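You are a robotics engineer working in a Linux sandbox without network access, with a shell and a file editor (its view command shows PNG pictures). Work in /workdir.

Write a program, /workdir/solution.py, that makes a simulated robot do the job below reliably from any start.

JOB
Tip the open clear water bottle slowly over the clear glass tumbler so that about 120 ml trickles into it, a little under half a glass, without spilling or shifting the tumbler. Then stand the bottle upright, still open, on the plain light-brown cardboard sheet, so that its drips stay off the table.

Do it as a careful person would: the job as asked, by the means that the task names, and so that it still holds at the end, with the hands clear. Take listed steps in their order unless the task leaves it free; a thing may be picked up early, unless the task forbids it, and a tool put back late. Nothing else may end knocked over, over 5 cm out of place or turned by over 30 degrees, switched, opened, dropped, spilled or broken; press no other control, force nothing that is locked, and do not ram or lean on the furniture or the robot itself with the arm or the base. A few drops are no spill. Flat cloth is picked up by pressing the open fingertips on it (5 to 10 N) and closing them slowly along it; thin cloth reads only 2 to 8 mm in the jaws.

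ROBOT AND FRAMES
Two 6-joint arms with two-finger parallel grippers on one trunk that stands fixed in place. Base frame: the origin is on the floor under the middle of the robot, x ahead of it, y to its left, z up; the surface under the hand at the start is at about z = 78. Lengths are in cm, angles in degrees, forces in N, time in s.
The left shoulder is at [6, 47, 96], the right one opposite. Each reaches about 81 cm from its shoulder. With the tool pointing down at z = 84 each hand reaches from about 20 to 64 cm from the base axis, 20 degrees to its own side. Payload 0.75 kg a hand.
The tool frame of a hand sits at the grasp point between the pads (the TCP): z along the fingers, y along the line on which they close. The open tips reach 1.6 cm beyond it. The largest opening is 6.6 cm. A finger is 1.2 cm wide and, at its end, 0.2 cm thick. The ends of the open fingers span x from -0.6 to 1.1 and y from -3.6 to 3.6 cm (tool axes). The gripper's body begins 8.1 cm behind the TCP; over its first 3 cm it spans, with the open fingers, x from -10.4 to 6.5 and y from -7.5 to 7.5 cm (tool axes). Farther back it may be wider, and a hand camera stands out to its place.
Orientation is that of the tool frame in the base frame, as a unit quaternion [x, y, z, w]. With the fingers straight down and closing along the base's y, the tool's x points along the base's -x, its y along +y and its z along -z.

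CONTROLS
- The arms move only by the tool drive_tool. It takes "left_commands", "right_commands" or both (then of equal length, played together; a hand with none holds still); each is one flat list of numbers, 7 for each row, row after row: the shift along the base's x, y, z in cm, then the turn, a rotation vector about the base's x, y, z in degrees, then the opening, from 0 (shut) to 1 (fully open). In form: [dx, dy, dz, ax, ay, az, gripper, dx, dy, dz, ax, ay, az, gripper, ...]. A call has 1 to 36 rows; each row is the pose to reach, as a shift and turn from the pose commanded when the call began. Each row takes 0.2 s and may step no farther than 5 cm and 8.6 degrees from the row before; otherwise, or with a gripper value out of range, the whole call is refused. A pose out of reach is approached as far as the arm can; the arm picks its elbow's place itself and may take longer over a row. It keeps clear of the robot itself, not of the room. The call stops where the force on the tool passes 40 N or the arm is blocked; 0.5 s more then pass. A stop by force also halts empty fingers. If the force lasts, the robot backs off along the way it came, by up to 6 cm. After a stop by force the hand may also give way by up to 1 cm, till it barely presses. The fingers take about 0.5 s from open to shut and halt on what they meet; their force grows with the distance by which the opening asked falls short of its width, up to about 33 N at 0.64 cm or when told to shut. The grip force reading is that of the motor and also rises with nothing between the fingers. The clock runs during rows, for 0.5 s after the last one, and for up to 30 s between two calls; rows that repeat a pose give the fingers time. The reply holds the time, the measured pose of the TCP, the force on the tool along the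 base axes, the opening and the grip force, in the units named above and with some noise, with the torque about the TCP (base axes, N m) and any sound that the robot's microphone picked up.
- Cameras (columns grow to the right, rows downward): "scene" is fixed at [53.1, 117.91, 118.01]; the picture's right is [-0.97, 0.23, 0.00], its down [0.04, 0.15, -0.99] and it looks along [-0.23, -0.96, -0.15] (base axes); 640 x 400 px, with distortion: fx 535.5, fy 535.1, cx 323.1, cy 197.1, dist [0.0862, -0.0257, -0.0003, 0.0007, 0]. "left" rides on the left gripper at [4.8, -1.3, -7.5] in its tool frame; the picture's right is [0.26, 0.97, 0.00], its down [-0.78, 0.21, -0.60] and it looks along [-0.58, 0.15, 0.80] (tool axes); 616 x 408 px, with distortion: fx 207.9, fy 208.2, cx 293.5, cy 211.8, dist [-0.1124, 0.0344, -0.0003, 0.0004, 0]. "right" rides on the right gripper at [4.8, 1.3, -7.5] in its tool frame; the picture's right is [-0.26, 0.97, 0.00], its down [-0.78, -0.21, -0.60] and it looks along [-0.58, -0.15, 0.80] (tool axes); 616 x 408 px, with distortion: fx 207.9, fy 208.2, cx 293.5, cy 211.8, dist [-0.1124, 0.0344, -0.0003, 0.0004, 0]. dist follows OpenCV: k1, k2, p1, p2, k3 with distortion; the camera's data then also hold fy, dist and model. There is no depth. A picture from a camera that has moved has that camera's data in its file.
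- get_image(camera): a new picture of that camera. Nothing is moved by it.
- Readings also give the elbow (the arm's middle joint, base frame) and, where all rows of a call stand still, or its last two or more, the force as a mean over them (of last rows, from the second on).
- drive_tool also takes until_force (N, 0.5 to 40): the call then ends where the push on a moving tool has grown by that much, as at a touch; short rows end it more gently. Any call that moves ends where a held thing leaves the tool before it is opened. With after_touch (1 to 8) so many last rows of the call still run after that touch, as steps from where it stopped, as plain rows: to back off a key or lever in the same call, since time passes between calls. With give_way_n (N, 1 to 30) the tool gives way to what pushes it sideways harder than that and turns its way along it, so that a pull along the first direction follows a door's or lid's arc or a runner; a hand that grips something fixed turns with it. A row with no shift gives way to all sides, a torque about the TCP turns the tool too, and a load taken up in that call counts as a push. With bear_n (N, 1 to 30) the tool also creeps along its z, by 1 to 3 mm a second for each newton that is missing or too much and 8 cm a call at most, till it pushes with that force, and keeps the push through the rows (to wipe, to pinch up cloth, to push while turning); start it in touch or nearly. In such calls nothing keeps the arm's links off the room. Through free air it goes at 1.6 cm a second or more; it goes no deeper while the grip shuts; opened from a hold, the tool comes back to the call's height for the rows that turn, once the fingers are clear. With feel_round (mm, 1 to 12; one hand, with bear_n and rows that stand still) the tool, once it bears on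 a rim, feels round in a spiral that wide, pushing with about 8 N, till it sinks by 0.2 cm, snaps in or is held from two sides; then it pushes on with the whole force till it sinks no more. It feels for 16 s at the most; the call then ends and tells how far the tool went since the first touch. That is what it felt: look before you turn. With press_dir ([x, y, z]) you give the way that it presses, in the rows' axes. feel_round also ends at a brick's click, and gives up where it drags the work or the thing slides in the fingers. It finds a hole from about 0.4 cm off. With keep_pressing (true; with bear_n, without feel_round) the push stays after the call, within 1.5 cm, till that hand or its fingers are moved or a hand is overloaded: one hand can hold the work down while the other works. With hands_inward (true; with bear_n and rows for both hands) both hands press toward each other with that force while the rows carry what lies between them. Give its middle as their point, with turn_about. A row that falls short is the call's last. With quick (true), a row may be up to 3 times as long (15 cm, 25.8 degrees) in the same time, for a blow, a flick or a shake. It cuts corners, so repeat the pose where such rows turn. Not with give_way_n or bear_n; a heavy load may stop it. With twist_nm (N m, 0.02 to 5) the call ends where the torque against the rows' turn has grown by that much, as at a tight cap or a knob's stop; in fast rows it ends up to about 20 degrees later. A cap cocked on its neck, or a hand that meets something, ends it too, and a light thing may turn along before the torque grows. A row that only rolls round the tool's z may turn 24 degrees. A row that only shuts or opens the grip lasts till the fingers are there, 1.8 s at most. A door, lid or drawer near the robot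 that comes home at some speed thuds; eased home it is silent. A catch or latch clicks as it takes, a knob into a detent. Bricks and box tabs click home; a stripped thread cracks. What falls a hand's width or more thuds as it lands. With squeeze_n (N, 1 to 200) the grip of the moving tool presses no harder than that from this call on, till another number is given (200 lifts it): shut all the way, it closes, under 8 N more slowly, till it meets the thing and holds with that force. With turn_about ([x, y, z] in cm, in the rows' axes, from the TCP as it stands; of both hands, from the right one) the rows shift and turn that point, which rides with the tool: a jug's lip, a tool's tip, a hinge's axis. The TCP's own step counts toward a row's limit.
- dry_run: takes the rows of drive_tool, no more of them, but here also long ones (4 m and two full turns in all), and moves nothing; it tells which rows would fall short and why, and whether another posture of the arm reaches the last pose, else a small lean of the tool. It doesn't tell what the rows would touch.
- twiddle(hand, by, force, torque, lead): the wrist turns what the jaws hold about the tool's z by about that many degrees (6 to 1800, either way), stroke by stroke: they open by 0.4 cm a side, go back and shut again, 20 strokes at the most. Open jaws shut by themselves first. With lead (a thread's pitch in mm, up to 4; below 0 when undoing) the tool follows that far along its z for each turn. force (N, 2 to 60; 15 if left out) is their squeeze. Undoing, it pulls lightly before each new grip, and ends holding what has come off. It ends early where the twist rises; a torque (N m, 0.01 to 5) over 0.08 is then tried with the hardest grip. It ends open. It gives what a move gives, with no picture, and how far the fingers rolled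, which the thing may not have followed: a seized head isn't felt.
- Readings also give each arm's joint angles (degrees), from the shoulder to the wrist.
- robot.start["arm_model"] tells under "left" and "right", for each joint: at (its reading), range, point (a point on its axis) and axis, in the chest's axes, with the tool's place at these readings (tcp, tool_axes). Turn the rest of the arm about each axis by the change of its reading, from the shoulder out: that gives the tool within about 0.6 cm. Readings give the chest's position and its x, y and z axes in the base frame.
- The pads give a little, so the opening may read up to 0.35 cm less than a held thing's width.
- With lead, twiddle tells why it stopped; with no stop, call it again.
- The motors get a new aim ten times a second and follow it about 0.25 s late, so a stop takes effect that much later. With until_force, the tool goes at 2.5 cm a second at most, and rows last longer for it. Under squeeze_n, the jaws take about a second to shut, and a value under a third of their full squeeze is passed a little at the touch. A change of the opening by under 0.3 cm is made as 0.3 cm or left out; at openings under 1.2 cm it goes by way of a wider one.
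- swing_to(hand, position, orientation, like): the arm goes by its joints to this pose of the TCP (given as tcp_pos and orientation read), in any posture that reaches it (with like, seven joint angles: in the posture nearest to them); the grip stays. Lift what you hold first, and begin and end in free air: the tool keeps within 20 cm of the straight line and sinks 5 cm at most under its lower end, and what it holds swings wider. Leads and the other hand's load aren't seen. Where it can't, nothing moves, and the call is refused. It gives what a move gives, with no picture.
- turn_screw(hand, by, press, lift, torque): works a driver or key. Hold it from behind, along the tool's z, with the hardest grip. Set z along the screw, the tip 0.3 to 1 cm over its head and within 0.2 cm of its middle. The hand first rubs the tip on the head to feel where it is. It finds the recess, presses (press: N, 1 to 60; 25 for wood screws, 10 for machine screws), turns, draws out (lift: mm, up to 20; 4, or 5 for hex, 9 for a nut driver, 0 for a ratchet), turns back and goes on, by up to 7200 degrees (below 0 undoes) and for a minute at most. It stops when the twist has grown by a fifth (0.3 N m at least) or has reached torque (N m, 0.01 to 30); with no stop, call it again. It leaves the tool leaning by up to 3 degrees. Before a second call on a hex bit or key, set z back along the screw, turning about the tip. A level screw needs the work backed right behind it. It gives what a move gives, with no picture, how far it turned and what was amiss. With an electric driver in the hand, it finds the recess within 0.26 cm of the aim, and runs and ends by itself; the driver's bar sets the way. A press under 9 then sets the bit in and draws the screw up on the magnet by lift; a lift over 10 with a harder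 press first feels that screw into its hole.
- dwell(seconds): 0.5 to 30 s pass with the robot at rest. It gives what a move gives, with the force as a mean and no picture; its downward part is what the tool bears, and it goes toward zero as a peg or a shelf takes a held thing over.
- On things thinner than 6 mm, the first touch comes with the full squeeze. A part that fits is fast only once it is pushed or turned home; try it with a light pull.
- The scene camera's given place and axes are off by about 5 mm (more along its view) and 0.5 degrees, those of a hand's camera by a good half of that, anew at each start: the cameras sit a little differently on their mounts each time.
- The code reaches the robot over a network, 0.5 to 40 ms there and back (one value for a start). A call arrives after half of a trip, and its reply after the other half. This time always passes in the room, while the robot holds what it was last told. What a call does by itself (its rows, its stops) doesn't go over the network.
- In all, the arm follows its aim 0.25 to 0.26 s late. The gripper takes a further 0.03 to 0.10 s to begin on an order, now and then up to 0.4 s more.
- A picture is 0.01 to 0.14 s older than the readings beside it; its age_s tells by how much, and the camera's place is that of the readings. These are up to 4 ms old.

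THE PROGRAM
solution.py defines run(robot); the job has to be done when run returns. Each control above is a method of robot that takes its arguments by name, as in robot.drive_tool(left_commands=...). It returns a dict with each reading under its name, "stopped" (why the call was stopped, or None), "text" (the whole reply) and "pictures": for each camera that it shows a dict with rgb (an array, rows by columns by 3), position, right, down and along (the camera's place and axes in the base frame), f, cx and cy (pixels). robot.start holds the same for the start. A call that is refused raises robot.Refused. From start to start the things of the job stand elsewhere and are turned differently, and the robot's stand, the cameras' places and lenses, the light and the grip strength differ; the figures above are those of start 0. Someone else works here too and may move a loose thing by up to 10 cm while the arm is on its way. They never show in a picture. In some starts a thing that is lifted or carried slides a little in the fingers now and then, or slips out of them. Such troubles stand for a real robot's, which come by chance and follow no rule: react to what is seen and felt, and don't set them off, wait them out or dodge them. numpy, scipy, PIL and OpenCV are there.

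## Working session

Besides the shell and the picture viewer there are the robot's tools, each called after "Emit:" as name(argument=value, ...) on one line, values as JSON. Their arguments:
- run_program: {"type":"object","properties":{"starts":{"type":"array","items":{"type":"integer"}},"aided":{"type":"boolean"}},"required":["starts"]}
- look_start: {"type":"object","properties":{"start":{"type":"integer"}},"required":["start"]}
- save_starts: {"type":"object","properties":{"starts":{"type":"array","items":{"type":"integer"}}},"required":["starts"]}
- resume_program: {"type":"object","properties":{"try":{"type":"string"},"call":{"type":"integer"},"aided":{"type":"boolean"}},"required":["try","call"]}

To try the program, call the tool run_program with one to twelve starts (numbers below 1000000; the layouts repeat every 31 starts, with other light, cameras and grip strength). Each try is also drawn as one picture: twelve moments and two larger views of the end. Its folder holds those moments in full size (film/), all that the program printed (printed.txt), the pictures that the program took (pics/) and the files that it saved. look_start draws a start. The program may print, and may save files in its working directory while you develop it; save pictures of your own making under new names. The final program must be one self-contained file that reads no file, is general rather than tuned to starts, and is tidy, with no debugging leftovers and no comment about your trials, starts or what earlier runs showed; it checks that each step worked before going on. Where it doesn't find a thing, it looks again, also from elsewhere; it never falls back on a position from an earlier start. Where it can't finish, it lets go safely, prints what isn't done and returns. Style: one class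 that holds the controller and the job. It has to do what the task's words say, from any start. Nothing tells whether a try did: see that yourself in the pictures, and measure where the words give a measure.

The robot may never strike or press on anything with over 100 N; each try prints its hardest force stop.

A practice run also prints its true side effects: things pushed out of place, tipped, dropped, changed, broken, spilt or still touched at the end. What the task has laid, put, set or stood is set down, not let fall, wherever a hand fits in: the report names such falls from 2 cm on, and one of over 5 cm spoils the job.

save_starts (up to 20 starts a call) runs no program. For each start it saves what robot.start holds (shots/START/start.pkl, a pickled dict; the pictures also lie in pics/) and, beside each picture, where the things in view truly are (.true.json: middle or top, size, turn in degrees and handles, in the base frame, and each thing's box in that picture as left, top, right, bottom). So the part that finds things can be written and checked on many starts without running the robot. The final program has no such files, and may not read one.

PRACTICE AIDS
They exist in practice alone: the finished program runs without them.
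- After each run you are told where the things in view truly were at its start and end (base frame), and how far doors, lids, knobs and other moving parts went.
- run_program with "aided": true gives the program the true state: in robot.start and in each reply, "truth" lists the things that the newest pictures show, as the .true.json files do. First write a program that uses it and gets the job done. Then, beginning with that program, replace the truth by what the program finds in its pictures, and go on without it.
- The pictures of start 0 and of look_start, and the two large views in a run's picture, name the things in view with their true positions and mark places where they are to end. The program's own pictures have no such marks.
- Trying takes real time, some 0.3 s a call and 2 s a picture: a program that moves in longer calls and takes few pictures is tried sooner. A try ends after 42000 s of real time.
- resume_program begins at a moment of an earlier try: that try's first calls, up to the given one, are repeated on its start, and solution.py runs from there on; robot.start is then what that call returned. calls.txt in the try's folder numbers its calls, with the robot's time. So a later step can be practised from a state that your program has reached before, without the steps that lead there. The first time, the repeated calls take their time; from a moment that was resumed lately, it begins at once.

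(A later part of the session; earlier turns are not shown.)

View /workdir/runs/046_start317/film.png

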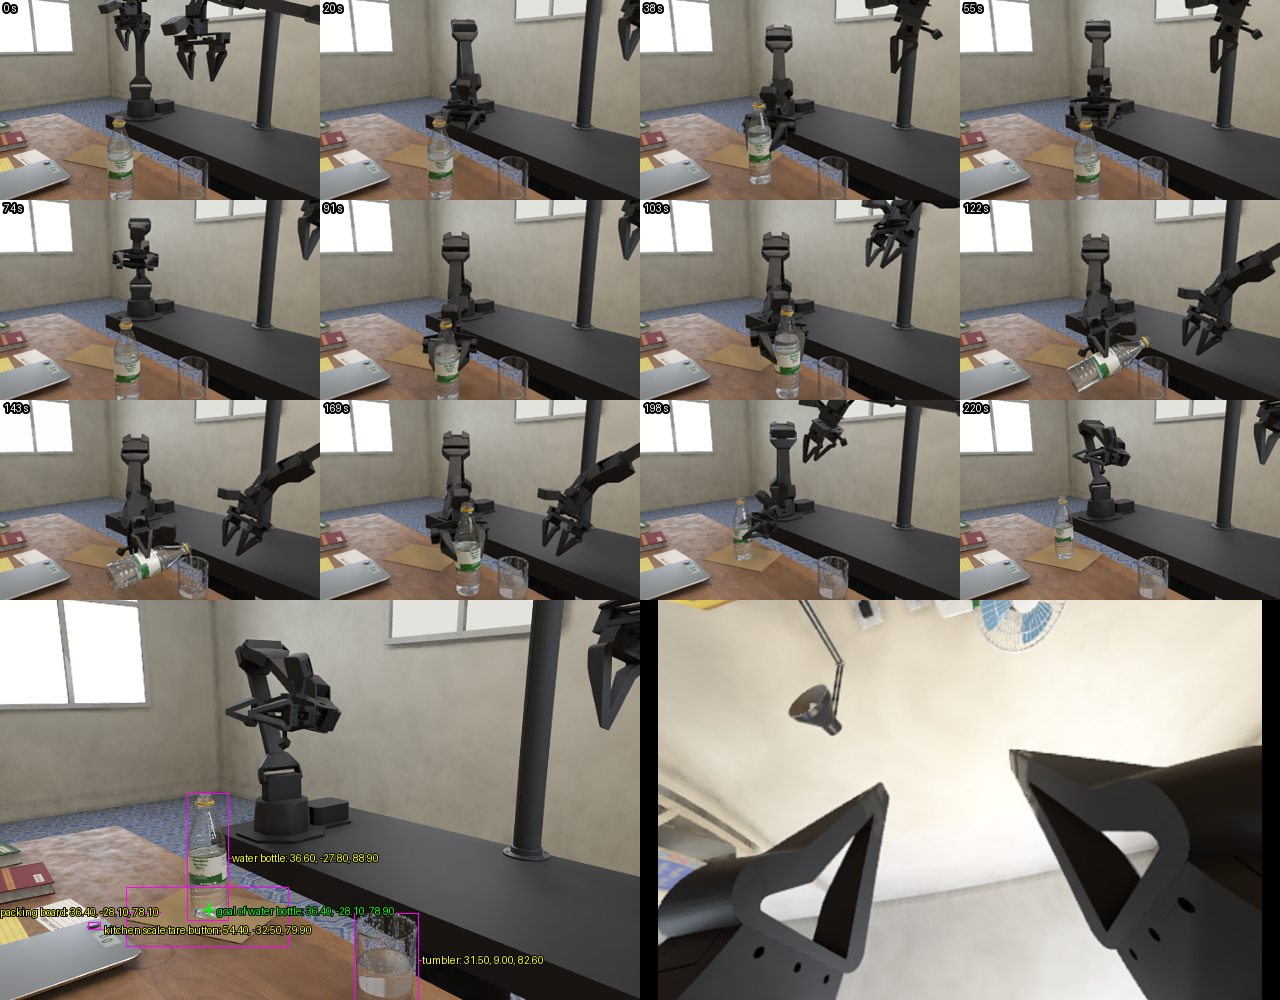

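View /workdir/view/a.png

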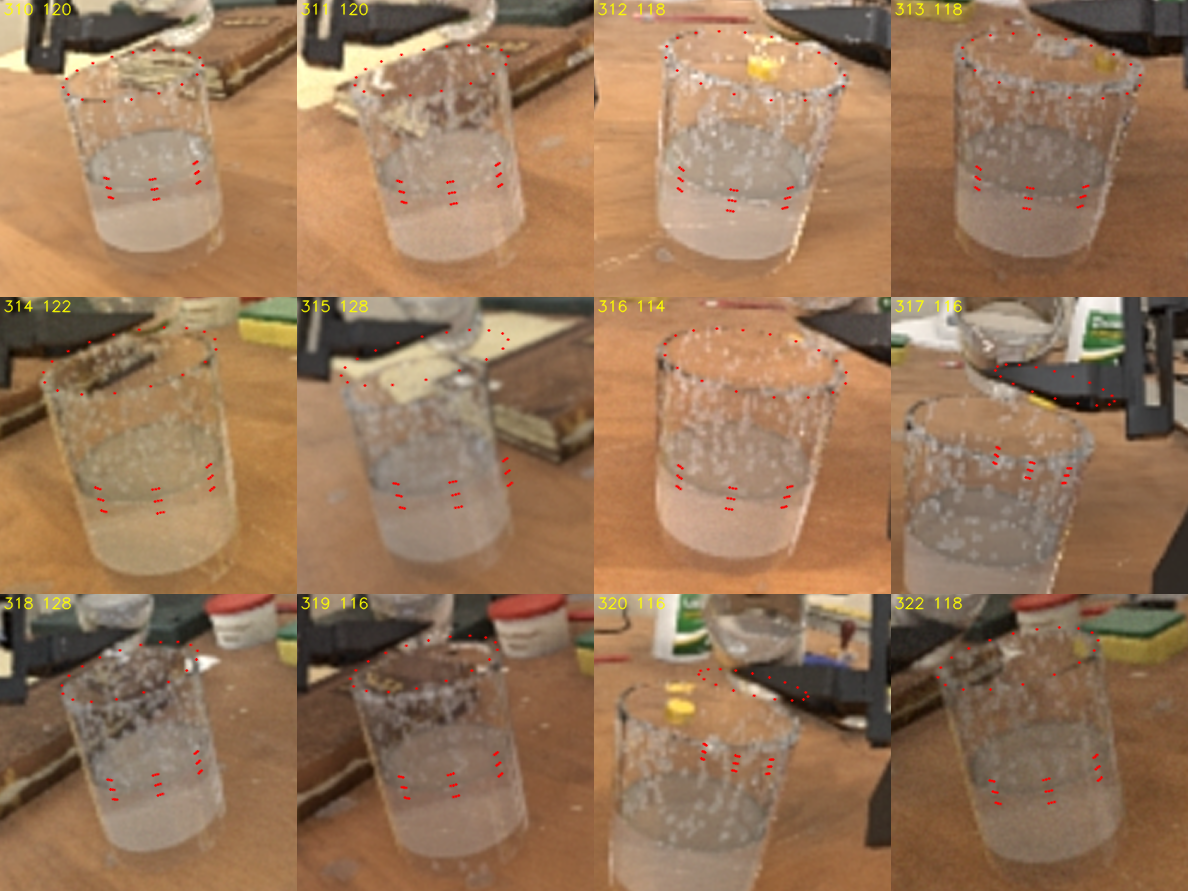

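```bash
cd /workdir && ls runs/046_start317 runs/046_start317/pics | head -80; sed -n 25,85p runs/046_start317/calls.txt | cut -c1-170
```

```text
runs/046_start317:
calls.txt
film
film.png
pics
printed.txt
solution.py

runs/046_start317/pics:
000_left.json
000_left.png
000_right.json
000_right.png
000_scene.json
000_scene.png
003_left.json
003_left.png
004_right.json
004_right.png
007_left.json
007_left.png
008_right.json
008_right.png
013_left.json
013_left.png
015_left.json
015_left.png
017_left.json
017_left.png
020_right.json
020_right.png
022_right.json
022_right.png
024_right.json
024_right.png
027_right.json
027_right.png
029_right.json
029_right.png
031_right.json
031_right.png
033_right.json
033_right.png
039_right.json
039_right.png
041_right.json
041_right.png
044_left.json
044_left.png
068_left.json
068_left.png
069_right.json
069_right.png
072_left.json
072_left.png
073_right.json
073_right.png
078_left.json
078_left.png
080_left.json
080_left.png
082_left.json
082_left.png
085_right.json
085_right.png
087_right.json
087_right.png
089_right.json
089_right.png
092_right.json
092_right.png
094_right.json
094_right.png
096_right.json
096_right.png
098_right.json
098_right.png
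104_right.json
104_right.png
106_right.json
25 26.8 s get_image
26 28.0 s drive_tool
27 28.1 s get_image
28 29.7 s drive_tool
29 29.7 s get_image
30 30.8 s drive_tool
31 31.8 s drive_tool
32 32.8 s drive_tool
33 33.9 s drive_tool
34 34.0 s get_image
35 35.5 s drive_tool
36 35.5 s get_image
37 37.7 s drive_tool
38 37.8 s get_image
39 40.0 s drive_tool
40 41.3 s drive_tool
41 42.6 s drive_tool
42 44.1 s drive_tool
43 45.5 s drive_tool
44 47.0 s drive_tool
45 47.9 s drive_tool
46 48.9 s drive_tool
47 49.8 s drive_tool
48 50.7 s drive_tool
49 51.9 s drive_tool
50 53.0 s drive_tool
51 54.1 s drive_tool
52 55.5 s drive_tool
53 56.6 s drive_tool
54 58.5 s drive_tool
55 61.3 s swing_to
56 63.4 s drive_tool
57 65.9 s drive_tool
58 66.0 s get_image
59 66.0 s get_image
60 68.1 s drive_tool
61 68.1 s get_image
62 68.2 s get_image
63 71.3 s drive_tool
64 74.3 s swing_to
65 75.4 s drive_tool
66 75.4 s get_image
67 77.3 s drive_tool
68 77.4 s get_image
69 79.1 s drive_tool
70 79.1 s get_image
71 80.6 s drive_tool
72 80.7 s get_image
73 82.9 s drive_tool
74 82.9 s get_image
75 84.5 s drive_tool
76 84.5 s get_image
77 85.9 s drive_tool
78 85.9 s get_image
79 87.1 s drive_tool
80 87.1 s get_image
81 88.3 s drive_tool
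82 88.3 s get_image
83 89.9 s drive_tool
84 89.9 s get_image
85 91.0 s drive_tool
```

```bash
cd /workdir && cat t91.py; cat t73.py
```

```text
# the watcher's picture after the last pour, with volume marks on the near wall
from vis import *
import sys,re
ims=[]
for d in sorted(glob.glob('/workdir/runs/'+sys.argv[1]+'_start*')):
    TRUE={259:(25.8,19.9),268:(30,6.3)}; n=int(d.split('start')[1])
    if n not in TRUE: continue
    calls=[l.split()[-1] for l in open(d+'/calls.txt') if l.strip()]
    k=max(i for i,c in enumerate(calls) if c=='dwell'); later=sum(c=='get_image' for c in calls[k:])
    fs=sorted((f[:-4] for f in glob.glob(d+'/pics/*.png')),key=lambda f:int(os.path.basename(f).split('_')[0]))
    f=fs[-later]; p=json.load(open(f+'.json')); p['rgb']=cv2.imread(f+'.png')[:,:,::-1]
    m=SimpleNamespace(position=np.zeros(3),axes=camera_axes(p))
    sh=make_shot(p,m,np.array(p['position']),np.eye(3)); sh.level=4.4
    g=sh.position+20*unit(at_height(sh.axes[2],0))
    spots=[at_height(TRUE[n],78)+[a,b,c] for a in(-2,0,2) for b in(-2,0,2) for c in(-3,-1.5,0,1.5)]
    same=[g for g in fs if np.linalg.norm(np.subtract(json.load(open(g+'.json'))['position'],p['position']))<0.3]
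    q=json.load(open(same[0]+'.json')); q['rgb']=cv2.imread(same[0]+'.png')[:,:,::-1]
    dry=make_shot(q,SimpleNamespace(position=np.zeros(3),axes=camera_axes(q)),np.array(q['position']),np.eye(3)); dry.level=1.2
    fit=max((fit_tumbler(dry,s,1.5) for s in spots),key=lambda t:t.match@[2,1,1,1,1]); print(os.path.basename(same[0]),fit.match)
    marks=[]
    for v in (100,120,140):
        hs=np.linspace(2,7,200); h=np.interp(v,volume_at(hs),hs)
        marks.append(fit.foot+h*fit.axis+inner_radius(h)*spokes(fit.axis,sh.position-fit.foot,np.array([-42,-40,-38,-2,0,2,38,40,42.])))
    marks.append(fit.foot+RIM_HEIGHT*fit.axis+RIM_RADIUS*spokes(fit.axis,heading(0),np.arange(0,360,20.)))
    c=project(sh,fit.foot+5.0*fit.axis)
    im=draw(sh,marks,2.4,(c[0]-62,c[1]-62,124,124)); im=np.ascontiguousarray(im[::-1,::-1])
    cv2.putText(im,d.split('start')[1]+' '+re.search(r'about (\d+)',open(d+'/printed.txt').read()).group(1),(3,14),0,.5,(0,255,255),1,cv2.LINE_AA); ims.append(im)
grid(ims,len(ims))
# the watcher's picture after the last pour, with volume marks on the near wall
from vis import *
import sys,re
ims=[]
for d in sorted(glob.glob('/workdir/runs/'+sys.argv[1]+'_start*')):
    calls=[l.split()[-1] for l in open(d+'/calls.txt') if l.strip()]
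    k=max(i for i,c in enumerate(calls) if c=='dwell'); later=sum(c=='get_image' for c in calls[k:])
    fs=sorted((f[:-4] for f in glob.glob(d+'/pics/*.png')),key=lambda f:int(os.path.basename(f).split('_')[0]))
    f=fs[-later]; p=json.load(open(f+'.json')); p['rgb']=cv2.imread(f+'.png')[:,:,::-1]
    m=SimpleNamespace(position=np.zeros(3),axes=camera_axes(p))
    sh=make_shot(p,m,np.array(p['position']),np.eye(3)); sh.level=4.4
    g=sh.position+20*unit(at_height(sh.axes[2],0))
    spots=rim_candidates(sh,g[:2]-14,g[:2]+14,8)
    fit=max((fit_tumbler(sh,s,1.5) for s in spots),key=lambda t:t.match@[2,1,1,1,1])
    marks=[]
    for v in (100,120,140):
        hs=np.linspace(2,7,200); h=np.interp(v,volume_at(hs),hs)
        marks.append(fit.foot+h*fit.axis+inner_radius(h)*spokes(fit.axis,sh.position-fit.foot,np.array([-42,-40,-38,-2,0,2,38,40,42.])))
    marks.append(fit.foot+RIM_HEIGHT*fit.axis+RIM_RADIUS*spokes(fit.axis,heading(0),np.arange(0,360,20.)))
    c=project(sh,fit.foot+5.0*fit.axis)
    im=draw(sh,marks,2.4,(c[0]-62,c[1]-62,124,124)); im=np.ascontiguousarray(im[::-1,::-1])
    cv2.putText(im,d.split('start')[1]+' '+re.search(r'about (\d+)',open(d+'/printed.txt').read()).group(1),(3,14),0,.5,(0,255,255),1,cv2.LINE_AA); ims.append(im)
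grid(ims,4)
```

```bash
cd /workdir && cat src/e_job.py | sed -n 1,470p
```

```text
# ---------------------------------------------------------------- the robot and its job

class Pourer:
    """Drives both arms, keeps an estimate of where things are, and does the job step by step."""

    def __init__(self, robot):
        self.robot, self.reading = robot, robot.start
        self.models = robot.start["arm_model"]
        self.chest = np.array(robot.start["chest position"])
        self.shoulders = {hand: self.chest + self.models[hand]["point"][1] for hand in SIDES}
        self.opening = {hand: 1.0 for hand in SIDES}
        self.mounts = {hand: find_mount(robot.start["pictures"][hand], *self.raw_pose(hand), self.gap(hand))
                       for hand in SIDES}
        self.state = np.zeros(20)
        self.cover = np.diag(np.r_[JOINT_ERRORS, JOINT_ERRORS, np.full(6, 30.0)] ** 2)
        self.sheet_yaw = 0.0
        self.hand = self.watcher = None  # the hand that pours, and the one that looks on
        self.tried = {hand: [] for hand in SIDES}  # directions from which the bottle could not be taken
        self.grip = None  # the held bottle's foot and axis in the tool's frame
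        self.stand = None  # the spot from which it was lifted, and the hand's direction there
        self.level = FLOOR_HEIGHT  # of the water in the tumbler
        self.brink = 72.0  # from this tilt on the water is soon to come

    # ------------------------------------------------------------ readings and the estimate

    def raw_pose(self, hand):
        return (np.array(self.reading[hand + "_tcp_pos"]),
                Rotation.from_quat(self.reading[hand + "_orientation"]).as_matrix())

    def gap(self, hand):
        return self.reading[hand + "_finger_gap"]

    def joints(self, hand):
        axes, points = joint_lines(self.models[hand], self.reading[hand + "_joint angles"])
        return axes, points + self.chest

    def corrected(self, hand, position, rotation):
        """A pose as the motors give it, set right by the estimated joint offsets."""
        axes, points = self.joints(hand)
        offsets = self.state[SLOTS[hand]]
        return (position + np.radians(offsets) @ np.cross(axes, position - points),
                turn(offsets @ axes) @ rotation)

    def pose(self, hand):
        return self.corrected(hand, *self.raw_pose(hand))

    def place(self, name):
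        return at_height(self.state[SLOTS[name]], TABLE)

    def look(self, hand):
        picture = self.robot.get_image(camera=hand)["pictures"][hand]
        mount = self.mounts[hand]
        tool = camera_axes(picture).T @ mount.axes
        pose = self.corrected(hand, picture["position"] - tool @ mount.given, tool)
        shot = make_shot(picture, mount, *pose, self.gap(hand))
        shot.hand, shot.joints, shot.state = hand, self.joints(hand), self.state.copy()
        shot.level, shot.sheet_yaw = self.level, self.sheet_yaw
        return shot

    def sway(self, hand, joints, point):
        """How a point that is reckoned from this hand moves with each entry of the estimate."""
        slopes = np.zeros((3, len(self.state)))
        slopes[:, SLOTS[hand]] = np.radians(np.cross(joints[0], point - joints[1])).T
        return slopes

    def update(self, slopes, wanted):
        """A Kalman step toward slopes @ state = wanted, in units of the noise, unless that is unlikely."""
        surprise = wanted - slopes @ self.state
        spread = np.linalg.inv(slopes @ self.cover @ slopes.T + np.eye(len(wanted)))
        if surprise @ spread @ surprise > 30:
            return False
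        gain = self.cover @ slopes.T @ spread
        self.state = self.state + gain @ surprise
        self.cover = self.cover - gain @ slopes @ self.cover
        return True

    def loosen(self, name, amount):
        self.cover[SLOTS[name], SLOTS[name]] += np.diag(np.ones_like(self.state[SLOTS[name]]) * amount ** 2)

    def learn(self, shot, name, fit):
        """Take in one sighting of a thing that stands on the table, also if it has been moved.
        A faint sighting counts for little."""
        trust = min(fit.quality / 0.3, 1.0) ** 2
        weights = trust * sight_weights(fit.point - shot.position, fit.depth_noise)
        leaning = np.zeros((2, len(self.state)))
        leaning[:, SLOTS[shot.hand]] = np.cross(shot.joints[0], fit.axis).T[:2]
        slopes = np.vstack([weights @ self.sway(shot.hand, shot.joints, fit.point), leaning * trust / 2])
        wanted = slopes @ shot.state + np.r_[weights @ ((TABLE + fit.height) * UP - fit.point),
                                             -np.degrees(fit.axis[:2]) * trust / 2]
        slopes[:3, SLOTS[name]] = -weights[:, :2]
        self.loosen(shot.hand, 0.06 * JOINT_ERRORS)
        if not self.update(slopes, wanted):
            cover = self.cover.copy()
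            self.loosen(name, 20.0)
            if not self.update(slopes, wanted):
                self.cover = cover
                return False
        if name == "sheet":
            self.sheet_yaw = fit.yaw
        return True

    def spot(self, shot, name):
        """Look for a thing at and round its last place, and take in where it is now."""
        fit = find_near(shot, name, self.place(name))
        return fit is not None and self.learn(shot, name, fit)

    def held_bottle(self):
        position, rotation = self.pose(self.hand)
        return position + rotation @ self.grip.foot, rotation @ self.grip.axis

    # ------------------------------------------------------------ moving

    def send(self, rows, **options):
        commands = {hand + "_commands": np.c_[steps, np.full(len(steps), self.opening[hand])].ravel().tolist()
                    for hand, steps in rows.items()}
        self.reading = self.robot.drive_tool(**commands, **options)
        if self.grip is not None and self.gap(self.hand) < LOST_GAP:
            raise Setback("the bottle has left the fingers")
        return self.reading["stopped"]

    def drive(self, paths):
        """Play a row of poses for each hand, as steps from where that hand is measured to be."""
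        now = {hand: self.pose(hand) for hand in paths}
        return self.send({hand: [np.r_[p - now[hand][0], turn_between(now[hand][1], r)] for p, r in path]
                          for hand, path in paths.items()})

    def way_to(self, hand, goal):
        """How far the hand is from a pose; 2.5 degrees count as a centimetre."""
        position, rotation = self.pose(hand)
        return max(np.linalg.norm(goal[0] - position), np.linalg.norm(turn_between(rotation, goal[1])) / 2.5)

    def move(self, goals, step=3.0, leg=12, within=1.0):
        """Go straight to a pose for each hand, by `step` a row and `leg` rows a call."""
        stops = tries = 0
        rest = max(self.way_to(*item) for item in goals.items())
        while rest > within and tries < 4:
            rows = int(np.ceil(rest / step))
            shares = np.r_[np.arange(1, rows + 1) / rows, 1][:leg + 1 if rows <= leg else leg]
            stopped = self.drive({hand: between(self.pose(hand), goal, shares) for hand, goal in goals.items()})
            stops += bool(stopped)
            if stops > 4:
                raise Setback("an arm was stopped")
            before, rest = rest, max(self.way_to(*item) for item in goals.items())
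            tries = 0 if stopped else tries + (rows <= leg or rest > before - step)
        return rest <= within

    def rise(self, hand):
        """Go straight up; a hand held level keeps its wrist bent by ceasing to dip."""
        position, rotation = self.pose(hand)
        if self.posture(hand) < 0:
            rotation = tool_frame(azimuth(rotation[:, 2]), -5)
        if position[2] < HIGH - 3:
            self.move({hand: (at_height(position, HIGH), rotation)}, within=2.5)

    def swing(self, hand, position, rotation):
        """Change between the postures with the wrist bent down and up, high over the table."""
        angles = arm_joints(self.shoulders[hand], position, rotation)[0]
        like = np.insert(angles, 2, 0.0) * [-SIDES[hand], 1, 1, 1, -SIDES[hand], 1, -SIDES[hand]]
        self.reading = self.robot.swing_to(hand=hand, position=position.tolist(), like=like.tolist(),
                                           orientation=Rotation.from_matrix(rotation).as_quat().tolist())
        self.loosen(hand, 0.3 * JOINT_ERRORS)

    def posture(self, hand):
        """1 with the wrist bent down, -1 with it bent up, 0 with the elbow or the forearm turned over."""
        elbow, roll, bend = self.reading[hand + "_joint angles"][3:6]
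        return np.sign(bend) * (elbow > ELBOW_OFFSET + 3 and abs(roll) < 120)

    def go_over(self, hand, position, rotation, bend=1):
        """Bring the empty hand to this pose's place, high over the table."""
        self.rise(hand)
        position = at_height(position, max(position[2], HIGH))
        if self.posture(hand) != bend:
            outward = azimuth(position - self.shoulders[hand])
            spot = at_height(self.shoulders[hand] + 42 * heading(outward), HIGH)
            self.swing(hand, spot, tool_frame(outward, 60 if bend > 0 else 0))
        self.move({hand: (position, rotation)}, within=2.0)

    def park(self, hand):
        self.go_over(hand, *self.side_pose(hand, *PARKED))

    def roll(self, angle, rows):
        """Tip the bottle on by this angle, or back, with the wrist alone."""
        axis = self.raw_pose(self.hand)[1][:, 2] * SIDES[self.hand]
        return self.send({self.hand: [np.r_[0, 0, 0, share * angle * axis]
                                      for share in np.arange(1, rows + 1) / rows]})

    def nudge(self, goal, rows):
        """One short call toward a pose, with the hand that pours."""
        rows = int(np.clip(np.ceil(self.way_to(self.hand, goal) / 2), rows, 36))
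        path = between(self.pose(self.hand), goal, np.arange(1, rows + 1) / rows)
        return self.drive({self.hand: path})

    def bearing(self):
        return -self.reading[self.hand + "_wrist_force"][2]

    def take_up_slack(self):
        """Urge the hand upward till it is about to rise; else the shoulder sticks and the hand dips."""
        start, rotation = self.pose(self.hand)
        for _ in range(5):
            self.nudge((at_height(start, self.pose(self.hand)[0][2] + 1), rotation), 2)
            if self.pose(self.hand)[0][2] > start[2] + 0.3 or self.bearing() > BEARING:
                break

    def set_fingers(self, opening):
        self.opening[self.hand] = opening
        self.send({self.hand: np.zeros((4, 6))}, squeeze_n=SQUEEZE)

    @staticmethod
    def side_pose(hand, x, y, z, yaw, pitch):
        return np.array([x, y * SIDES[hand], z], float), tool_frame(yaw * SIDES[hand], pitch)

    # ------------------------------------------------------------ finding the things

    def survey(self, sought):
        """Look over the table with both hands, from more places if need be, till these things are found.
        The others are looked for round their last places."""
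        for hand in SIDES:
            self.rise(hand)
            if self.posture(hand) != 1:
                self.park(hand)
        seen = {name: [] for name in FINDERS}
        for poses in SURVEYS:
            for pose in poses:
                self.move({hand: self.side_pose(hand, *pose) for hand in SIDES}, within=2.0)
                for shot in [self.look(hand) for hand in SIDES]:
                    for name, finder in FINDERS.items():
                        fit = finder(shot, *AREA) if name in sought else find_near(shot, name, self.place(name))
                        seen[name] += [(shot, fit)] if fit is not None else []
            agreed = {name: agreeing(sightings) for name, sightings in seen.items()}
            if all(len(agreed[name]) > 1 for name in sought):
                break
        for name, group in agreed.items():
            if name in sought or len(group) > 1:
                self.loosen(name, 20.0)
                if not any([self.learn(shot, name, fit) for shot, fit in group]):
                    raise Failure(f"the {name} was not found")

    def effort(self, hand):
        """How awkward it is for this arm to take the bottle and do what is left of the job."""
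        shoulder, tumbler = self.shoulders[hand], self.place("tumbler")
        taking = side_approach(shoulder, self.place("bottle"), tumbler, STAND_OFF, self.tried[hand])[0]
        placing = plan_place(shoulder, self.place("sheet"), self.sheet_yaw, tumbler)[0]
        if self.filled():
            return taking + placing
        return taking + 2 * plan_pour(shoulder, usual_grip(), -SIDES[hand], tumbler)[0] + min(placing, RELAY)

    def arm_balls(self, hand):
        """An arm with its hand and what that holds, as balls."""
        position, rotation = self.pose(hand)
        corners = [self.shoulders[hand], self.reading[hand + "_elbow"], position - WRIST_TO_TCP * rotation[:, 2]]
        links = np.vstack([np.linspace(start, end, 7) for start, end in zip(corners, corners[1:])])
        return np.vstack([np.c_[links, np.full(len(links), 4.0)],
                          hand_balls(position, rotation, self.grip if hand == self.hand else None)])

    def watch(self, points, target, distance, elevation, toward, lowest=0.0):
        """Put the watching hand where it has these points in view."""
        hand = self.watcher
        pose = plan_look(self.shoulders[hand], self.mounts[hand], self.arm_balls(self.hand), points, target,
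                         distance, elevation, toward, lowest)
        self.go_over(hand, *pose)
        self.move({hand: pose}, within=2.0 if lowest else 0.8)

    def glimpse(self, name, swerve=0, distance=20):
        """Look down on a thing with the watching hand. False if it isn't seen."""
        place = self.place(name)
        points = place + np.vstack([(12 if name == "sheet" else 8) * CIRCLE, 4 * CIRCLE + TOPS[name] * UP])
        self.watch(points, place, distance, 0.0, azimuth(place - self.shoulders[self.watcher]) + swerve, HIGH)
        return self.spot(self.look(self.watcher), name)

    def seek(self, name, lookouts=LOOKOUTS):
        """Look for a thing from one side after another. False if it isn't seen."""
        return any(self.glimpse(name, *lookout) for lookout in lookouts)

    def locate(self, name):
        if not self.seek(name):
            raise Setback(f"the {name} is not where it was", name)

    def moved(self, places):
        """Look with the watching hand whether one of these things has left its place."""
        shot = self.look(self.watcher)
        for name in places:
            self.spot(shot, name)
        return self.elsewhere(places)

    def elsewhere(self, places):
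        return any(apart(place, self.place(name)) > 2.0 for name, place in places.items())

    def places(self, *names):
        return {name: self.place(name) for name in names}

    # ------------------------------------------------------------ taking and carrying the bottle

    def reach_for_bottle(self):
        """Come down behind the bottle. Gives the approach's direction."""
        hand, places = self.hand, self.places("bottle", "tumbler")
        _, yaw = side_approach(self.shoulders[hand], places["bottle"], places["tumbler"], STAND_OFF, self.tried[hand])
        position = behind(places["bottle"] + GRIP_HEIGHT * UP, heading(yaw), STAND_OFF)
        self.park(self.watcher)
        self.go_over(hand, position, tool_frame(yaw, 0), -1)
        for height in (105.0, 98.0, position[2] + 0.5):
            if self.moved(places):
                raise Setback("things have been moved")
            self.move({hand: (at_height(position, height), tool_frame(yaw, GRIP_PITCH))}, 2.0, 5, 1.2)
        return yaw

    def close_in(self, yaw):
        """Steer the open fingers round the bottle by the hand's own camera. Gives the grip, or None."""
        hand = self.hand
        stages = [STAND_OFF, 9.0, 5.5, 3.4, 1.7, GRIP_AHEAD]
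        fit, sightings = None, []
        for _ in range(16):
            shot = self.look(hand)
            fit = fit and fit_bottle(shot, fit.foot, fit.axis, 0.5, 1.5)
            if fit is None or fit.label < 0.3:
                fit = seek_bottle(shot, self.place("bottle"))
            if fit.label < 0.3 or apart(fit.foot, self.place("bottle")) > 5:
                return None
            sightings.append((shot, fit))
            middle, axis = fit.foot + GRIP_HEIGHT * fit.axis, fit.axis
            rotation = turn(np.degrees(np.cross(UP, axis))) @ tool_frame(yaw, GRIP_PITCH)
            way = unit(np.cross(rotation[:, 1], axis))
            ahead = way @ (middle - shot.tcp)
            aside, above = np.array([rotation[:, 1], axis]) @ (behind(middle, way, ahead) - shot.tcp)
            lined_up = abs(aside) < max(0.25, 0.1 * ahead) and abs(above) < max(0.6, 0.2 * ahead)
            if lined_up and ahead < GRIP_AHEAD + 0.5:
                for seen, found in sightings[:2]:
                    self.learn(seen, "bottle", found)
                return grip_of(shot, fit)
            back = max([s for s in stages if s < ahead - 1.0] + stages[-1:]) if lined_up else max(ahead, stages[-1])
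            goal = behind(middle, way, back), rotation
            rows = int(np.ceil(self.way_to(hand, goal)))
            if self.drive({hand: between(self.pose(hand), goal, np.r_[np.arange(1, rows + 1) / rows, 1])}):
                return None
        return None

    def back_off(self, distance):
        """Draw the open hand straight back and a little up."""
        self.take_up_slack()
        start, rotation = self.pose(self.hand)
        way = unit(at_height(rotation[:, 2], 0))
        for done in [d for d in (1.0, 2.0, 3.5) if d < distance] + [distance]:
            self.move({self.hand: (behind(start, way, done), rotation)}, 1.0, 4, 0.5 if done < 4 else 1.5)

    def measure_grip(self):
        """See how the bottle lies in the fingers now. False if it can't be made out."""
        fit = fit_grip(self.look(self.hand), self.grip, self.gap(self.hand))
        self.grip = fit or self.grip
        return fit is not None

    def check_grip(self):
        if not self.measure_grip():
            raise Setback("the bottle does not show in the fingers")

    def require_good_grip(self):
        if not grip_is_good(self.grip):
            raise Setback("the bottle has slid in the fingers")

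    def upright(self, yaw):
        """Tool axes that point along yaw and hold the bottle upright."""
        rotation = tool_frame(yaw, GRIP_PITCH)
        return turn(np.degrees(np.cross(rotation @ self.grip.axis, UP))) @ rotation

    def holding_at(self, foot, yaw):
        rotation = self.upright(yaw)
        return foot - rotation @ self.grip.foot, rotation

    def holding_yaw(self):
        return azimuth(self.pose(self.hand)[1][:, 2])

    def lift(self):
        """Lift the bottle off the table. One that is too far out is first drawn nearer, barely touching."""
        start, rotation = self.pose(self.hand)
        shift = plan_slide(self.shoulders[self.hand], start, rotation, self.grip, self.place("tumbler"))
        self.take_up_slack()
        for _ in range(12 if shift.any() else 0):
            position = self.pose(self.hand)[0]
            rest = at_height(start + shift - position, 0)
            if rest @ unit(shift) < 0.7 or not grip_is_good(self.grip):
                break
            lighten = np.clip((BEARING - self.bearing()) / 6, -0.3, 0.8)
            self.nudge((position + 1.5 * unit(rest) + lighten * UP, rotation), 3)
            self.check_grip()
        self.stand = self.held_bottle()[0], azimuth(rotation[:, 2])
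        for height in (2.0, CARRY_HEIGHT):
            self.require_good_grip()
            self.move({self.hand: self.holding_at(at_height(self.stand[0], TABLE + height), self.stand[1])}, 1.0, 3)
            self.check_grip()
        if self.held_bottle()[0][2] < TABLE + CARRY_HEIGHT / 2:
            raise Setback("the bottle could not be lifted")

    def take_bottle(self):
        self.hand, self.watcher = sorted(SIDES, key=self.effort)
        yaw = self.reach_for_bottle()
        grip = self.close_in(yaw)
        if grip is None:
            self.tried[self.hand].append(yaw)
            ahead = (self.place("bottle") - self.pose(self.hand)[0]) @ heading(yaw)
            self.back_off(max(9.0 - ahead, 1.0))
            raise Setback("the fingers could not be brought round the bottle")
        self.set_fingers(0.0)
        self.grip, self.stand = grip, None
        self.check_grip()
        self.lift()

    def holding_over(self, height):
        """The pose that holds the bottle upright where it is, with its foot this high."""
        return self.holding_at(at_height(self.held_bottle()[0], TABLE + height), self.holding_yaw())

    def carry(self, foot, yaw, places, height=CARRY_HEIGHT):
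        """Carry the upright bottle till its foot hangs over a spot. False if a thing moves meanwhile."""
        hand, start, goal = self.hand, self.holding_over(height), self.holding_at(at_height(foot, TABLE + height), yaw)
        stops = plan_carry(self.shoulders[hand], start, goal, self.grip, self.place("tumbler"))
        swept = np.vstack([hand_balls(*pose, self.grip) for pose in [start] + waypoints(stops, 4.0)])
        if clearance(swept, self.arm_balls(self.watcher)) < 3.0:
            self.park(self.watcher)
        self.move({hand: start}, 1.0, 4)
        legs = [(position + rotation @ self.grip.foot, azimuth(rotation[:, 2]))
                for position, rotation in waypoints(stops, 8.0)]
        for leg in legs:
            self.move({hand: self.holding_at(*leg)}, 1.2, 4, 1.0 if leg is legs[-1] else 2.0)
            self.check_grip()
            if self.moved(places):
                return False
        if apart(self.held_bottle()[0], foot) > 2.5:
            raise Setback("the arm does not reach far enough with the bottle")
        return True

    # ------------------------------------------------------------ pouring
    # The estimate rests from the moment that `scene` is made: all is then measured in the watcher's pictures.

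    def tipped(self):
        return tilt(self.held_bottle()[1])

    def pouring_pose(self, yaw, angle, rim):
        upright, sense = self.upright(yaw), -SIDES[self.hand]
        return pour_position(upright, self.grip, sense, rim), rolled(upright, self.grip, sense, angle)

    def come_alongside(self, attempt):
        """Bring the upright bottle beside the tumbler and the watcher opposite it. Gives what that sees."""
        height = CARRY_HEIGHT if self.glimpse("tumbler") else CLEAR_HEIGHT
        places = self.places("tumbler")
        rim = places["tumbler"] + RIM_HEIGHT * UP
        _, yaw = plan_pour(self.shoulders[self.hand], self.grip, -SIDES[self.hand], places["tumbler"])
        position, rotation = self.pouring_pose(yaw, POUR_TILT, rim)
        if not self.carry(position + self.upright(yaw) @ self.grip.foot, yaw, places, height):
            return None
        points = places["tumbler"] + np.vstack([3.5 * CIRCLE, 4 * CIRCLE + RIM_HEIGHT * UP, 2.5 * CIRCLE + 17 * UP])
        self.watch(points, rim, 20.0, 19.0, azimuth(-rotation @ self.grip.axis) + (0, 0, 40, -40)[attempt % 4])
        if not self.spot(self.look(self.watcher), "tumbler"):
            self.locate("tumbler")
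            return None
        if self.elsewhere(places):
            return None
        self.require_good_grip()
        self.move({self.hand: self.holding_over(CARRY_HEIGHT)}, 1.0, 4)
        tumbler = confirm_tumbler(self.look(self.watcher), self.place("tumbler"), 0.5)
        return tumbler and SimpleNamespace(tumbler=tumbler, yaw=yaw, offset=np.zeros(3), view=None,
                                           level=self.level, last_reading=self.level)

    def sight_mouth(self, shot, scene, finder=fit_ring):
        """Follow the ring at the bottle's neck: how far it is, across the view, from its reckoned place."""
        foot, axis = self.held_bottle()
        expected = foot + RING_HEIGHT * axis + scene.offset
        centre, match = finder(shot, expected, axis)
        if match > 0.15:
            ray = unit(centre - shot.position)
            seen = centre - foot - RING_HEIGHT * axis
            scene.offset = seen - ray * (ray @ seen)
```

```bash
cd /workdir && sed -i 's/TRUE={259:(25.8,19.9),268:(30,6.3)}/TRUE={315:(42.6,28.2),317:(31.5,9.0),320:(48.6,8.6)}/' t91.py && python3 t91.py 046
```

```text
292_right [0.23 0.4  0.5  0.43 0.6 ]
126_left [0.4  0.47 0.5  0.48 0.63]
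076_left [0.32 0.43 0.53 0.47 0.73]
```

View /workdir/view/a.png

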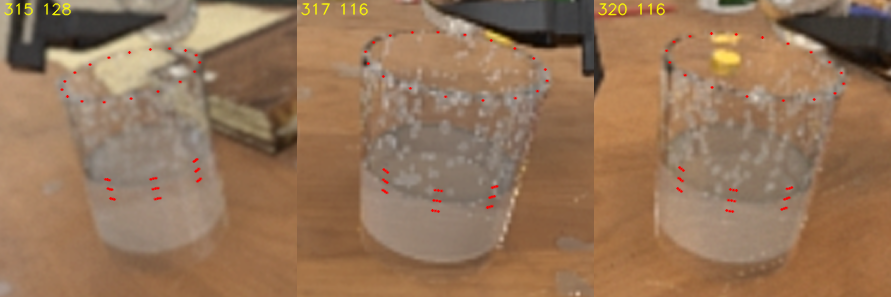

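```bash
cd /workdir && cat src/e_job.py | sed -n '470,$p'
```

```text
            scene.offset = seen - ray * (ray @ seen)
        return match > 0.15

    def lip_is_safe(self, scene):
        lip = lip_of(*self.held_bottle()) + scene.offset - scene.tumbler.point
        return np.hypot(*lip[:2]) < 2.3 + 0.06 * max(POUR_TILT - 7 - self.tipped(), 0) and lip[2] > 1.5

    def aim(self, scene):
        """Tip the bottle to just short of pouring, with its mouth over the tumbler."""
        def pose(angle):
            return self.pouring_pose(scene.yaw, angle, scene.tumbler.point - scene.offset)

        self.move({self.hand: (self.pose(self.hand)[0], pose(READY_TILT - 15)[1])}, 1.2, 6)
        for _ in range(4):
            self.move({self.hand: pose(READY_TILT)}, 0.8, 6, 0.4)
            self.measure_grip()
            self.require_good_grip()
            shot = self.look(self.watcher)
            if not self.sight_mouth(shot, scene, seek_ring) or not still_there(shot, scene.tumbler):
                return False
            if self.way_to(self.hand, pose(READY_TILT)) < 0.6:
                break
        return self.lip_is_safe(scene)

    def gauge(self, shot, scene, rise=1.5):
        """Read the water's level, which can only have risen by so much. False if it doesn't show.
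        A splash may pass for it, so a reading counts only if it is near to the one before."""
        levels = np.arange(scene.level + 0.1, self.level + rise, 0.05)
        level, share = water_level(wall_view(shot, scene.tumbler), scene.view, np.r_[scene.level, levels])
        if share < 0.2:
            return False
        steady, scene.last_reading = abs(level - scene.last_reading) < 0.7, level
        if steady:
            self.level = level
        return steady

    def gauge_at_rest(self, scene):
        """Let the water settle and read its level anew."""
        self.reading = self.robot.dwell(seconds=2.0)
        shots = (self.look(self.watcher) for _ in range(3))
        return any(still_there(shot, scene.tumbler) and self.gauge(shot, scene, 3.0) for shot in shots)

    def poured(self):
        return volume_at(self.level) * GAUGE_FACTOR

    def trickle(self, scene):
        """Tip the bottle on little by little, and back when enough has run out. False if it is cut short."""
        history, dry, flowing, enough, last_seen = [], None, False, False, 0.0
        while self.tipped() < MAX_TILT and not enough:
            shot = self.look(self.watcher)
            self.sight_mouth(shot, scene)
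            if not self.lip_is_safe(scene) or not still_there(shot, scene.tumbler):
                break
            if scene.view is None:
                scene.view = wall_view(shot, scene.tumbler)
            shows, grey = self.gauge(shot, scene), floor_greyness(shot, scene.tumbler)
            history.append((self.reading["time_s"], self.poured()))
            volume, rate = trend(history[-5:])
            enough = volume + STOPPING_TIME * rate >= AMOUNT
            if dry is None or self.tipped() < self.brink:
                dry = grey
            if shows or not flowing:
                last_seen = self.tipped()
            flowing = flowing or grey > dry + 0.03 or volume > history[0][1] + 6
            if self.tipped() > last_seen + BLIND_TILT:
                break
            if not flowing:
                self.roll(1.5 if self.tipped() < self.brink else 0.6, 1)
            elif not enough:
                wanted = np.clip((AMOUNT - volume) / 5, TRICKLE / 2, TRICKLE)
                self.roll(np.clip(0.1 * wanted - 0.06 * rate, 0, 0.5) if shows else 0.3, 1)
        reached = self.tipped()
        self.roll(-12, 3)
        self.roll(READY_TILT - self.tipped(), 6)
        self.brink = max(self.brink, reached - 4)
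        return scene.view is not None and self.gauge_at_rest(scene) and enough

    def right_bottle(self):
        """Bring the tipped bottle upright, at carrying height."""
        upright = self.upright(self.holding_yaw())
        position = at_height(self.pose(self.hand)[0], TABLE + CARRY_HEIGHT - (upright @ self.grip.foot)[2])
        position += plan_slide(self.shoulders[self.hand], position, upright, self.grip, self.place("tumbler"))
        if self.tipped() > READY_TILT - 15:
            self.move({self.hand: (position, rolled(upright, self.grip, -SIDES[self.hand], READY_TILT - 15))}, 1.0, 3)
        self.move({self.hand: (position, upright)}, 1.5, 6)

    def filled(self):
        return self.poured() >= AMOUNT - LEEWAY

    def pour(self):
        for attempt in range(6):
            scene = self.come_alongside(attempt)
            if scene is None:
                continue
            while not self.filled() and self.aim(scene) and self.trickle(scene):
                pass
            self.right_bottle()
            self.check_grip()
            if self.filled():
                return
        raise Failure("the water could not be poured")

    # ------------------------------------------------------------ setting the bottle down

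    def set_down(self, foot, yaw):
        """Lower the bottle till the table carries it, let go and draw back."""
        height = min(self.held_bottle()[0][2], TABLE + 2.0)
        with suppress(Setback):
            self.move({self.hand: self.holding_at(at_height(foot, height), yaw)}, 0.8, 3, 0.5)
        self.measure_grip()
        stalls = 0
        for _ in range(20):
            height = self.held_bottle()[0][2]
            stopped = self.nudge(self.holding_at(at_height(foot, height - 0.5), yaw), 2)
            sunk = height - self.held_bottle()[0][2]
            stalls = stalls + 1 if sunk < 0.12 and height < TABLE + 1.5 else 0
            if stalls == 3 or stopped or height < TABLE - 2.0:
                break
        self.let_go()

    def let_go(self):
        self.state[SLOTS["bottle"]] = self.held_bottle()[0][:2]
        self.loosen("bottle", 2.0)
        self.grip = None
        self.set_fingers(1.0)
        self.back_off(9.0)

    def stand_bottle(self):
        """Set the bottle on the sheet. Where the hand hides that, the bottle is taken aside for a look."""
        aside = self.held_bottle()[0], self.holding_yaw()
        self.glimpse("sheet")
        for attempt in range(5):
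            places = self.places("sheet")
            _, foot, yaw = plan_place(self.shoulders[self.hand], places["sheet"], self.sheet_yaw, self.place("tumbler"))
            if not self.carry(foot, yaw, places):
                continue
            if not self.seek("sheet", LOOKOUTS[:3]) and attempt < 2:
                self.carry(*aside, {})
                self.locate("sheet")
            elif not self.elsewhere(places):
                return self.set_down(foot, yaw)
        raise Setback("the bottle could not be brought to the sheet")

    def on_sheet(self):
        self.spot(self.look(self.watcher), "sheet")
        offset = (self.place("bottle") - self.place("sheet")) @ turn(self.sheet_yaw * UP)[:, :2]
        return (np.abs(offset) < SHEET_HALF - BOTTLE_RADIUS + 0.3).all()

    # ------------------------------------------------------------ the whole job

    def put_away(self):
        """If the bottle is still in the hand, stand it where it stood, or else where it is."""
        if self.grip is not None and self.gap(self.hand) > LOST_GAP:
            with suppress(Failure):
                if self.tipped() > 20:
                    self.right_bottle()
                self.park(self.watcher)
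                self.measure_grip()
                if self.stand and apart(self.stand[0], self.held_bottle()[0]) > 2.5:
                    self.carry(*self.stand, {})
            with suppress(Setback):
                self.set_down(self.held_bottle()[0], self.holding_yaw())
        if self.grip is not None:
            with suppress(Setback):
                self.let_go()

    def withdraw(self):
        if self.hand is not None:
            self.park(self.watcher)
            self.rise(self.hand)

    def do_job(self):
        self.survey(["bottle", "tumbler", "sheet"])
        for _ in range(8):
            try:
                self.take_bottle()
                if not self.filled():
                    self.pour()
                    if self.effort(self.hand) > self.effort(self.watcher) + RELAY:
                        raise Setback("the other arm has to take the bottle to the sheet")
                self.stand_bottle()
                self.locate("bottle")
            except Setback as setback:
                print(f"Starting anew: {setback}.")
                self.put_away()
                self.survey(["bottle", setback.missing])
            if self.filled() and self.on_sheet():
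                return
        raise Failure("too many setbacks")

    def run(self):
        try:
            self.do_job()
            print(f"Poured about {self.poured():.0f} ml; the bottle stands on the sheet.")
        except (Failure, self.robot.Refused) as trouble:
            print(f"Not done: {trouble}. About {self.poured():.0f} ml are in the tumbler, "
                  "and the bottle is not known to stand on the sheet.")
        try:
            self.put_away()
            self.withdraw()
        except (Failure, self.robot.Refused) as trouble:
            print(f"The hands could not be drawn back: {trouble}")


def run(robot):
    Pourer(robot).run()
```

```bash
cd /workdir && ls runs/046_start317/film; python3 - <<'E'
import cv2,numpy as np,glob
d='runs/046_start317/'
fs=[d+'pics/'+n+'.png' for n in ('033_right','039_right','041_right','044_left')]+sorted(glob.glob(d+'film/*'))[1:5]
ims=[]
for f in fs:
    im=cv2.resize(cv2.imread(f),(616,400)); cv2.putText(im,f.split('/')[-1],(5,20),0,.6,(0,255,255),2); ims.append(im)
cv2.imwrite('view/b317.png',np.vstack([np.hstack(ims[i:i+2]) for i in range(0,8,2)]))
E
cat runs/043*/solution.py | head -30; ls runs | tail -20
```

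```text
00_0s.png
01_20s.png
02_38s.png
03_55s.png
04_74s.png
05_91s.png
06_103s.png
07_122s.png
08_143s.png
09_169s.png
10_198s.png
11_220s.png
def run(robot):
    s = robot.start
    print({k: s.get(k) for k in ("time_s", "stopped", "left_tcp_pos", "left_wrist_force", "left_finger_gap", "left_joint angles")})
041_start290
041_start296
042_start269
042_start274
042_start275
043_start274
044_start274
045_start274
046_start310
046_start311
046_start312
046_start313
046_start314
046_start315
046_start316
046_start317
046_start318
046_start319
046_start320
046_start322
```

View /workdir/view/b317.png

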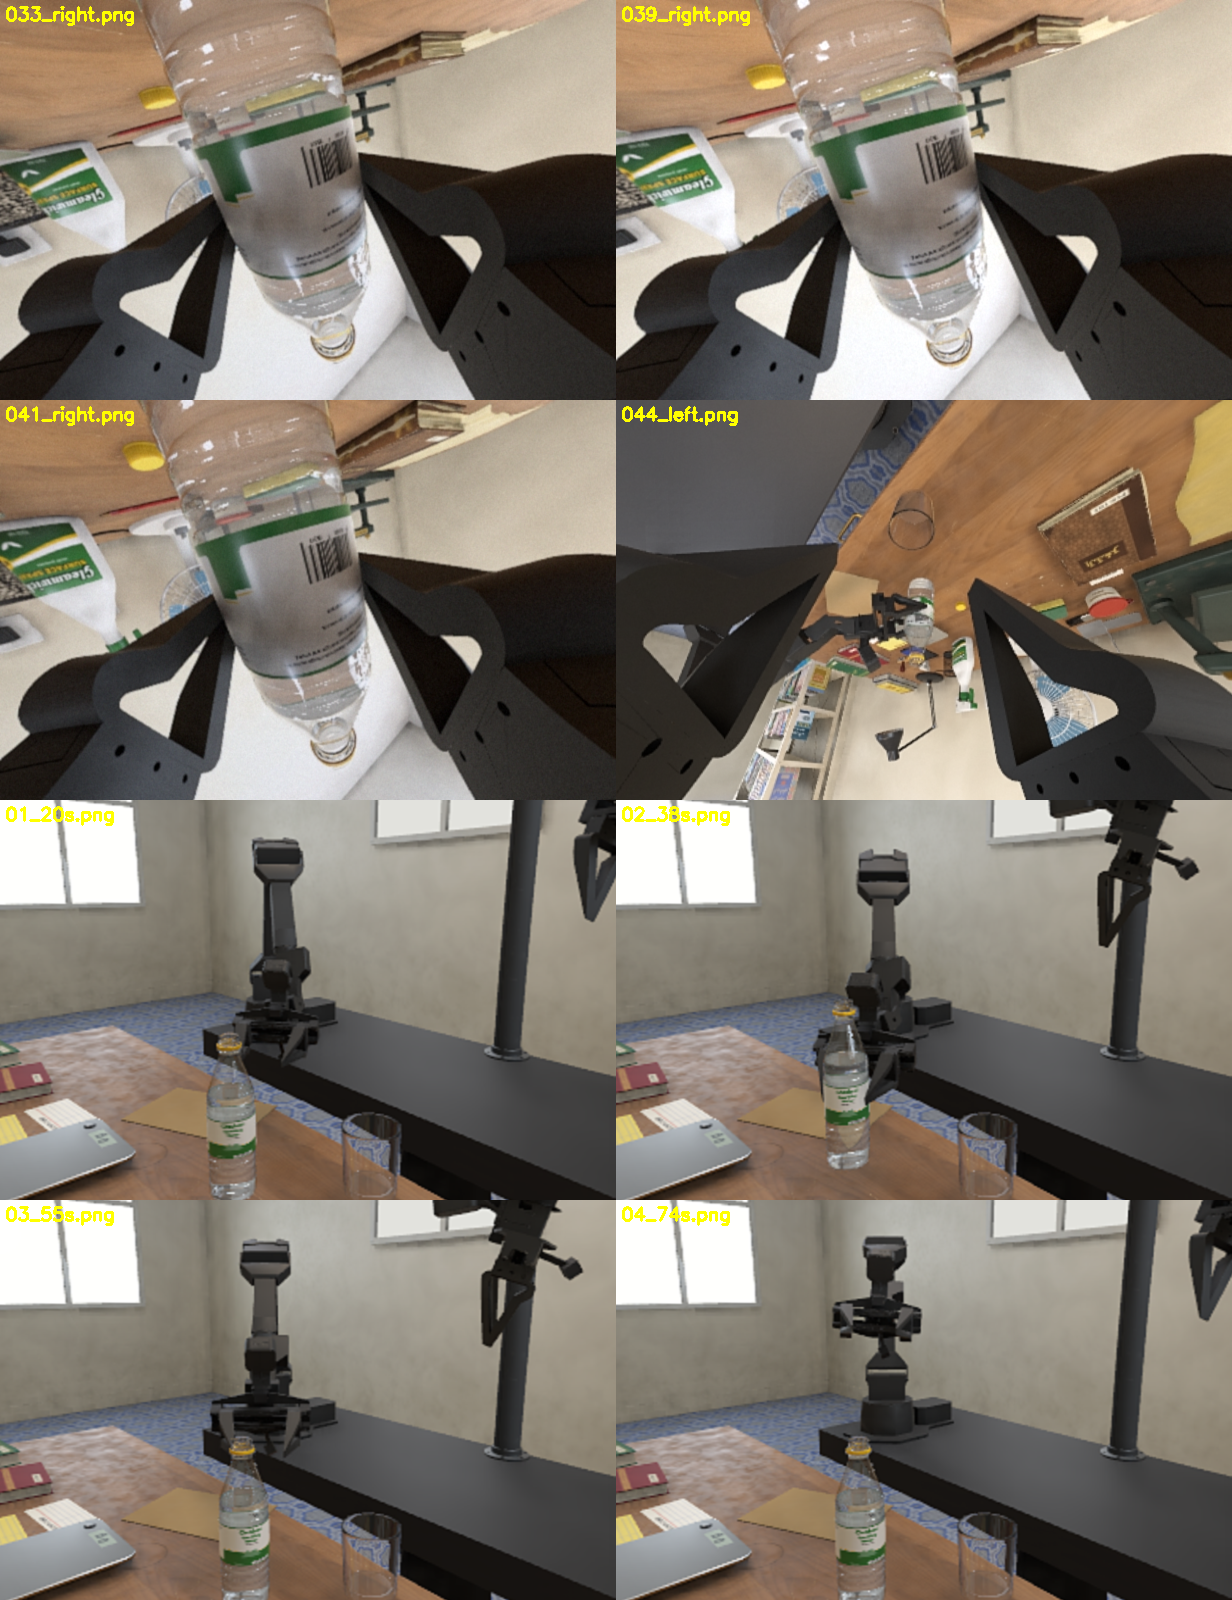

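```bash
cd /workdir && cat > solution.py <<'E'
def run(robot):
    s = robot.start
    print({k: s.get(k) for k in ("time_s", "stopped", "right_tcp_pos", "right_wrist_force", "right_finger_gap", "right_gripper_force", "right_joint angles", "left_tcp_pos")})
    print(s["text"][:400])
    r = robot.get_image(camera="scene")
    print([t for t in r.get("truth", []) if "bottle" in str(t)[:60]][:1])
    robot.get_image(camera="right")
E
```

```text
(no output)
```

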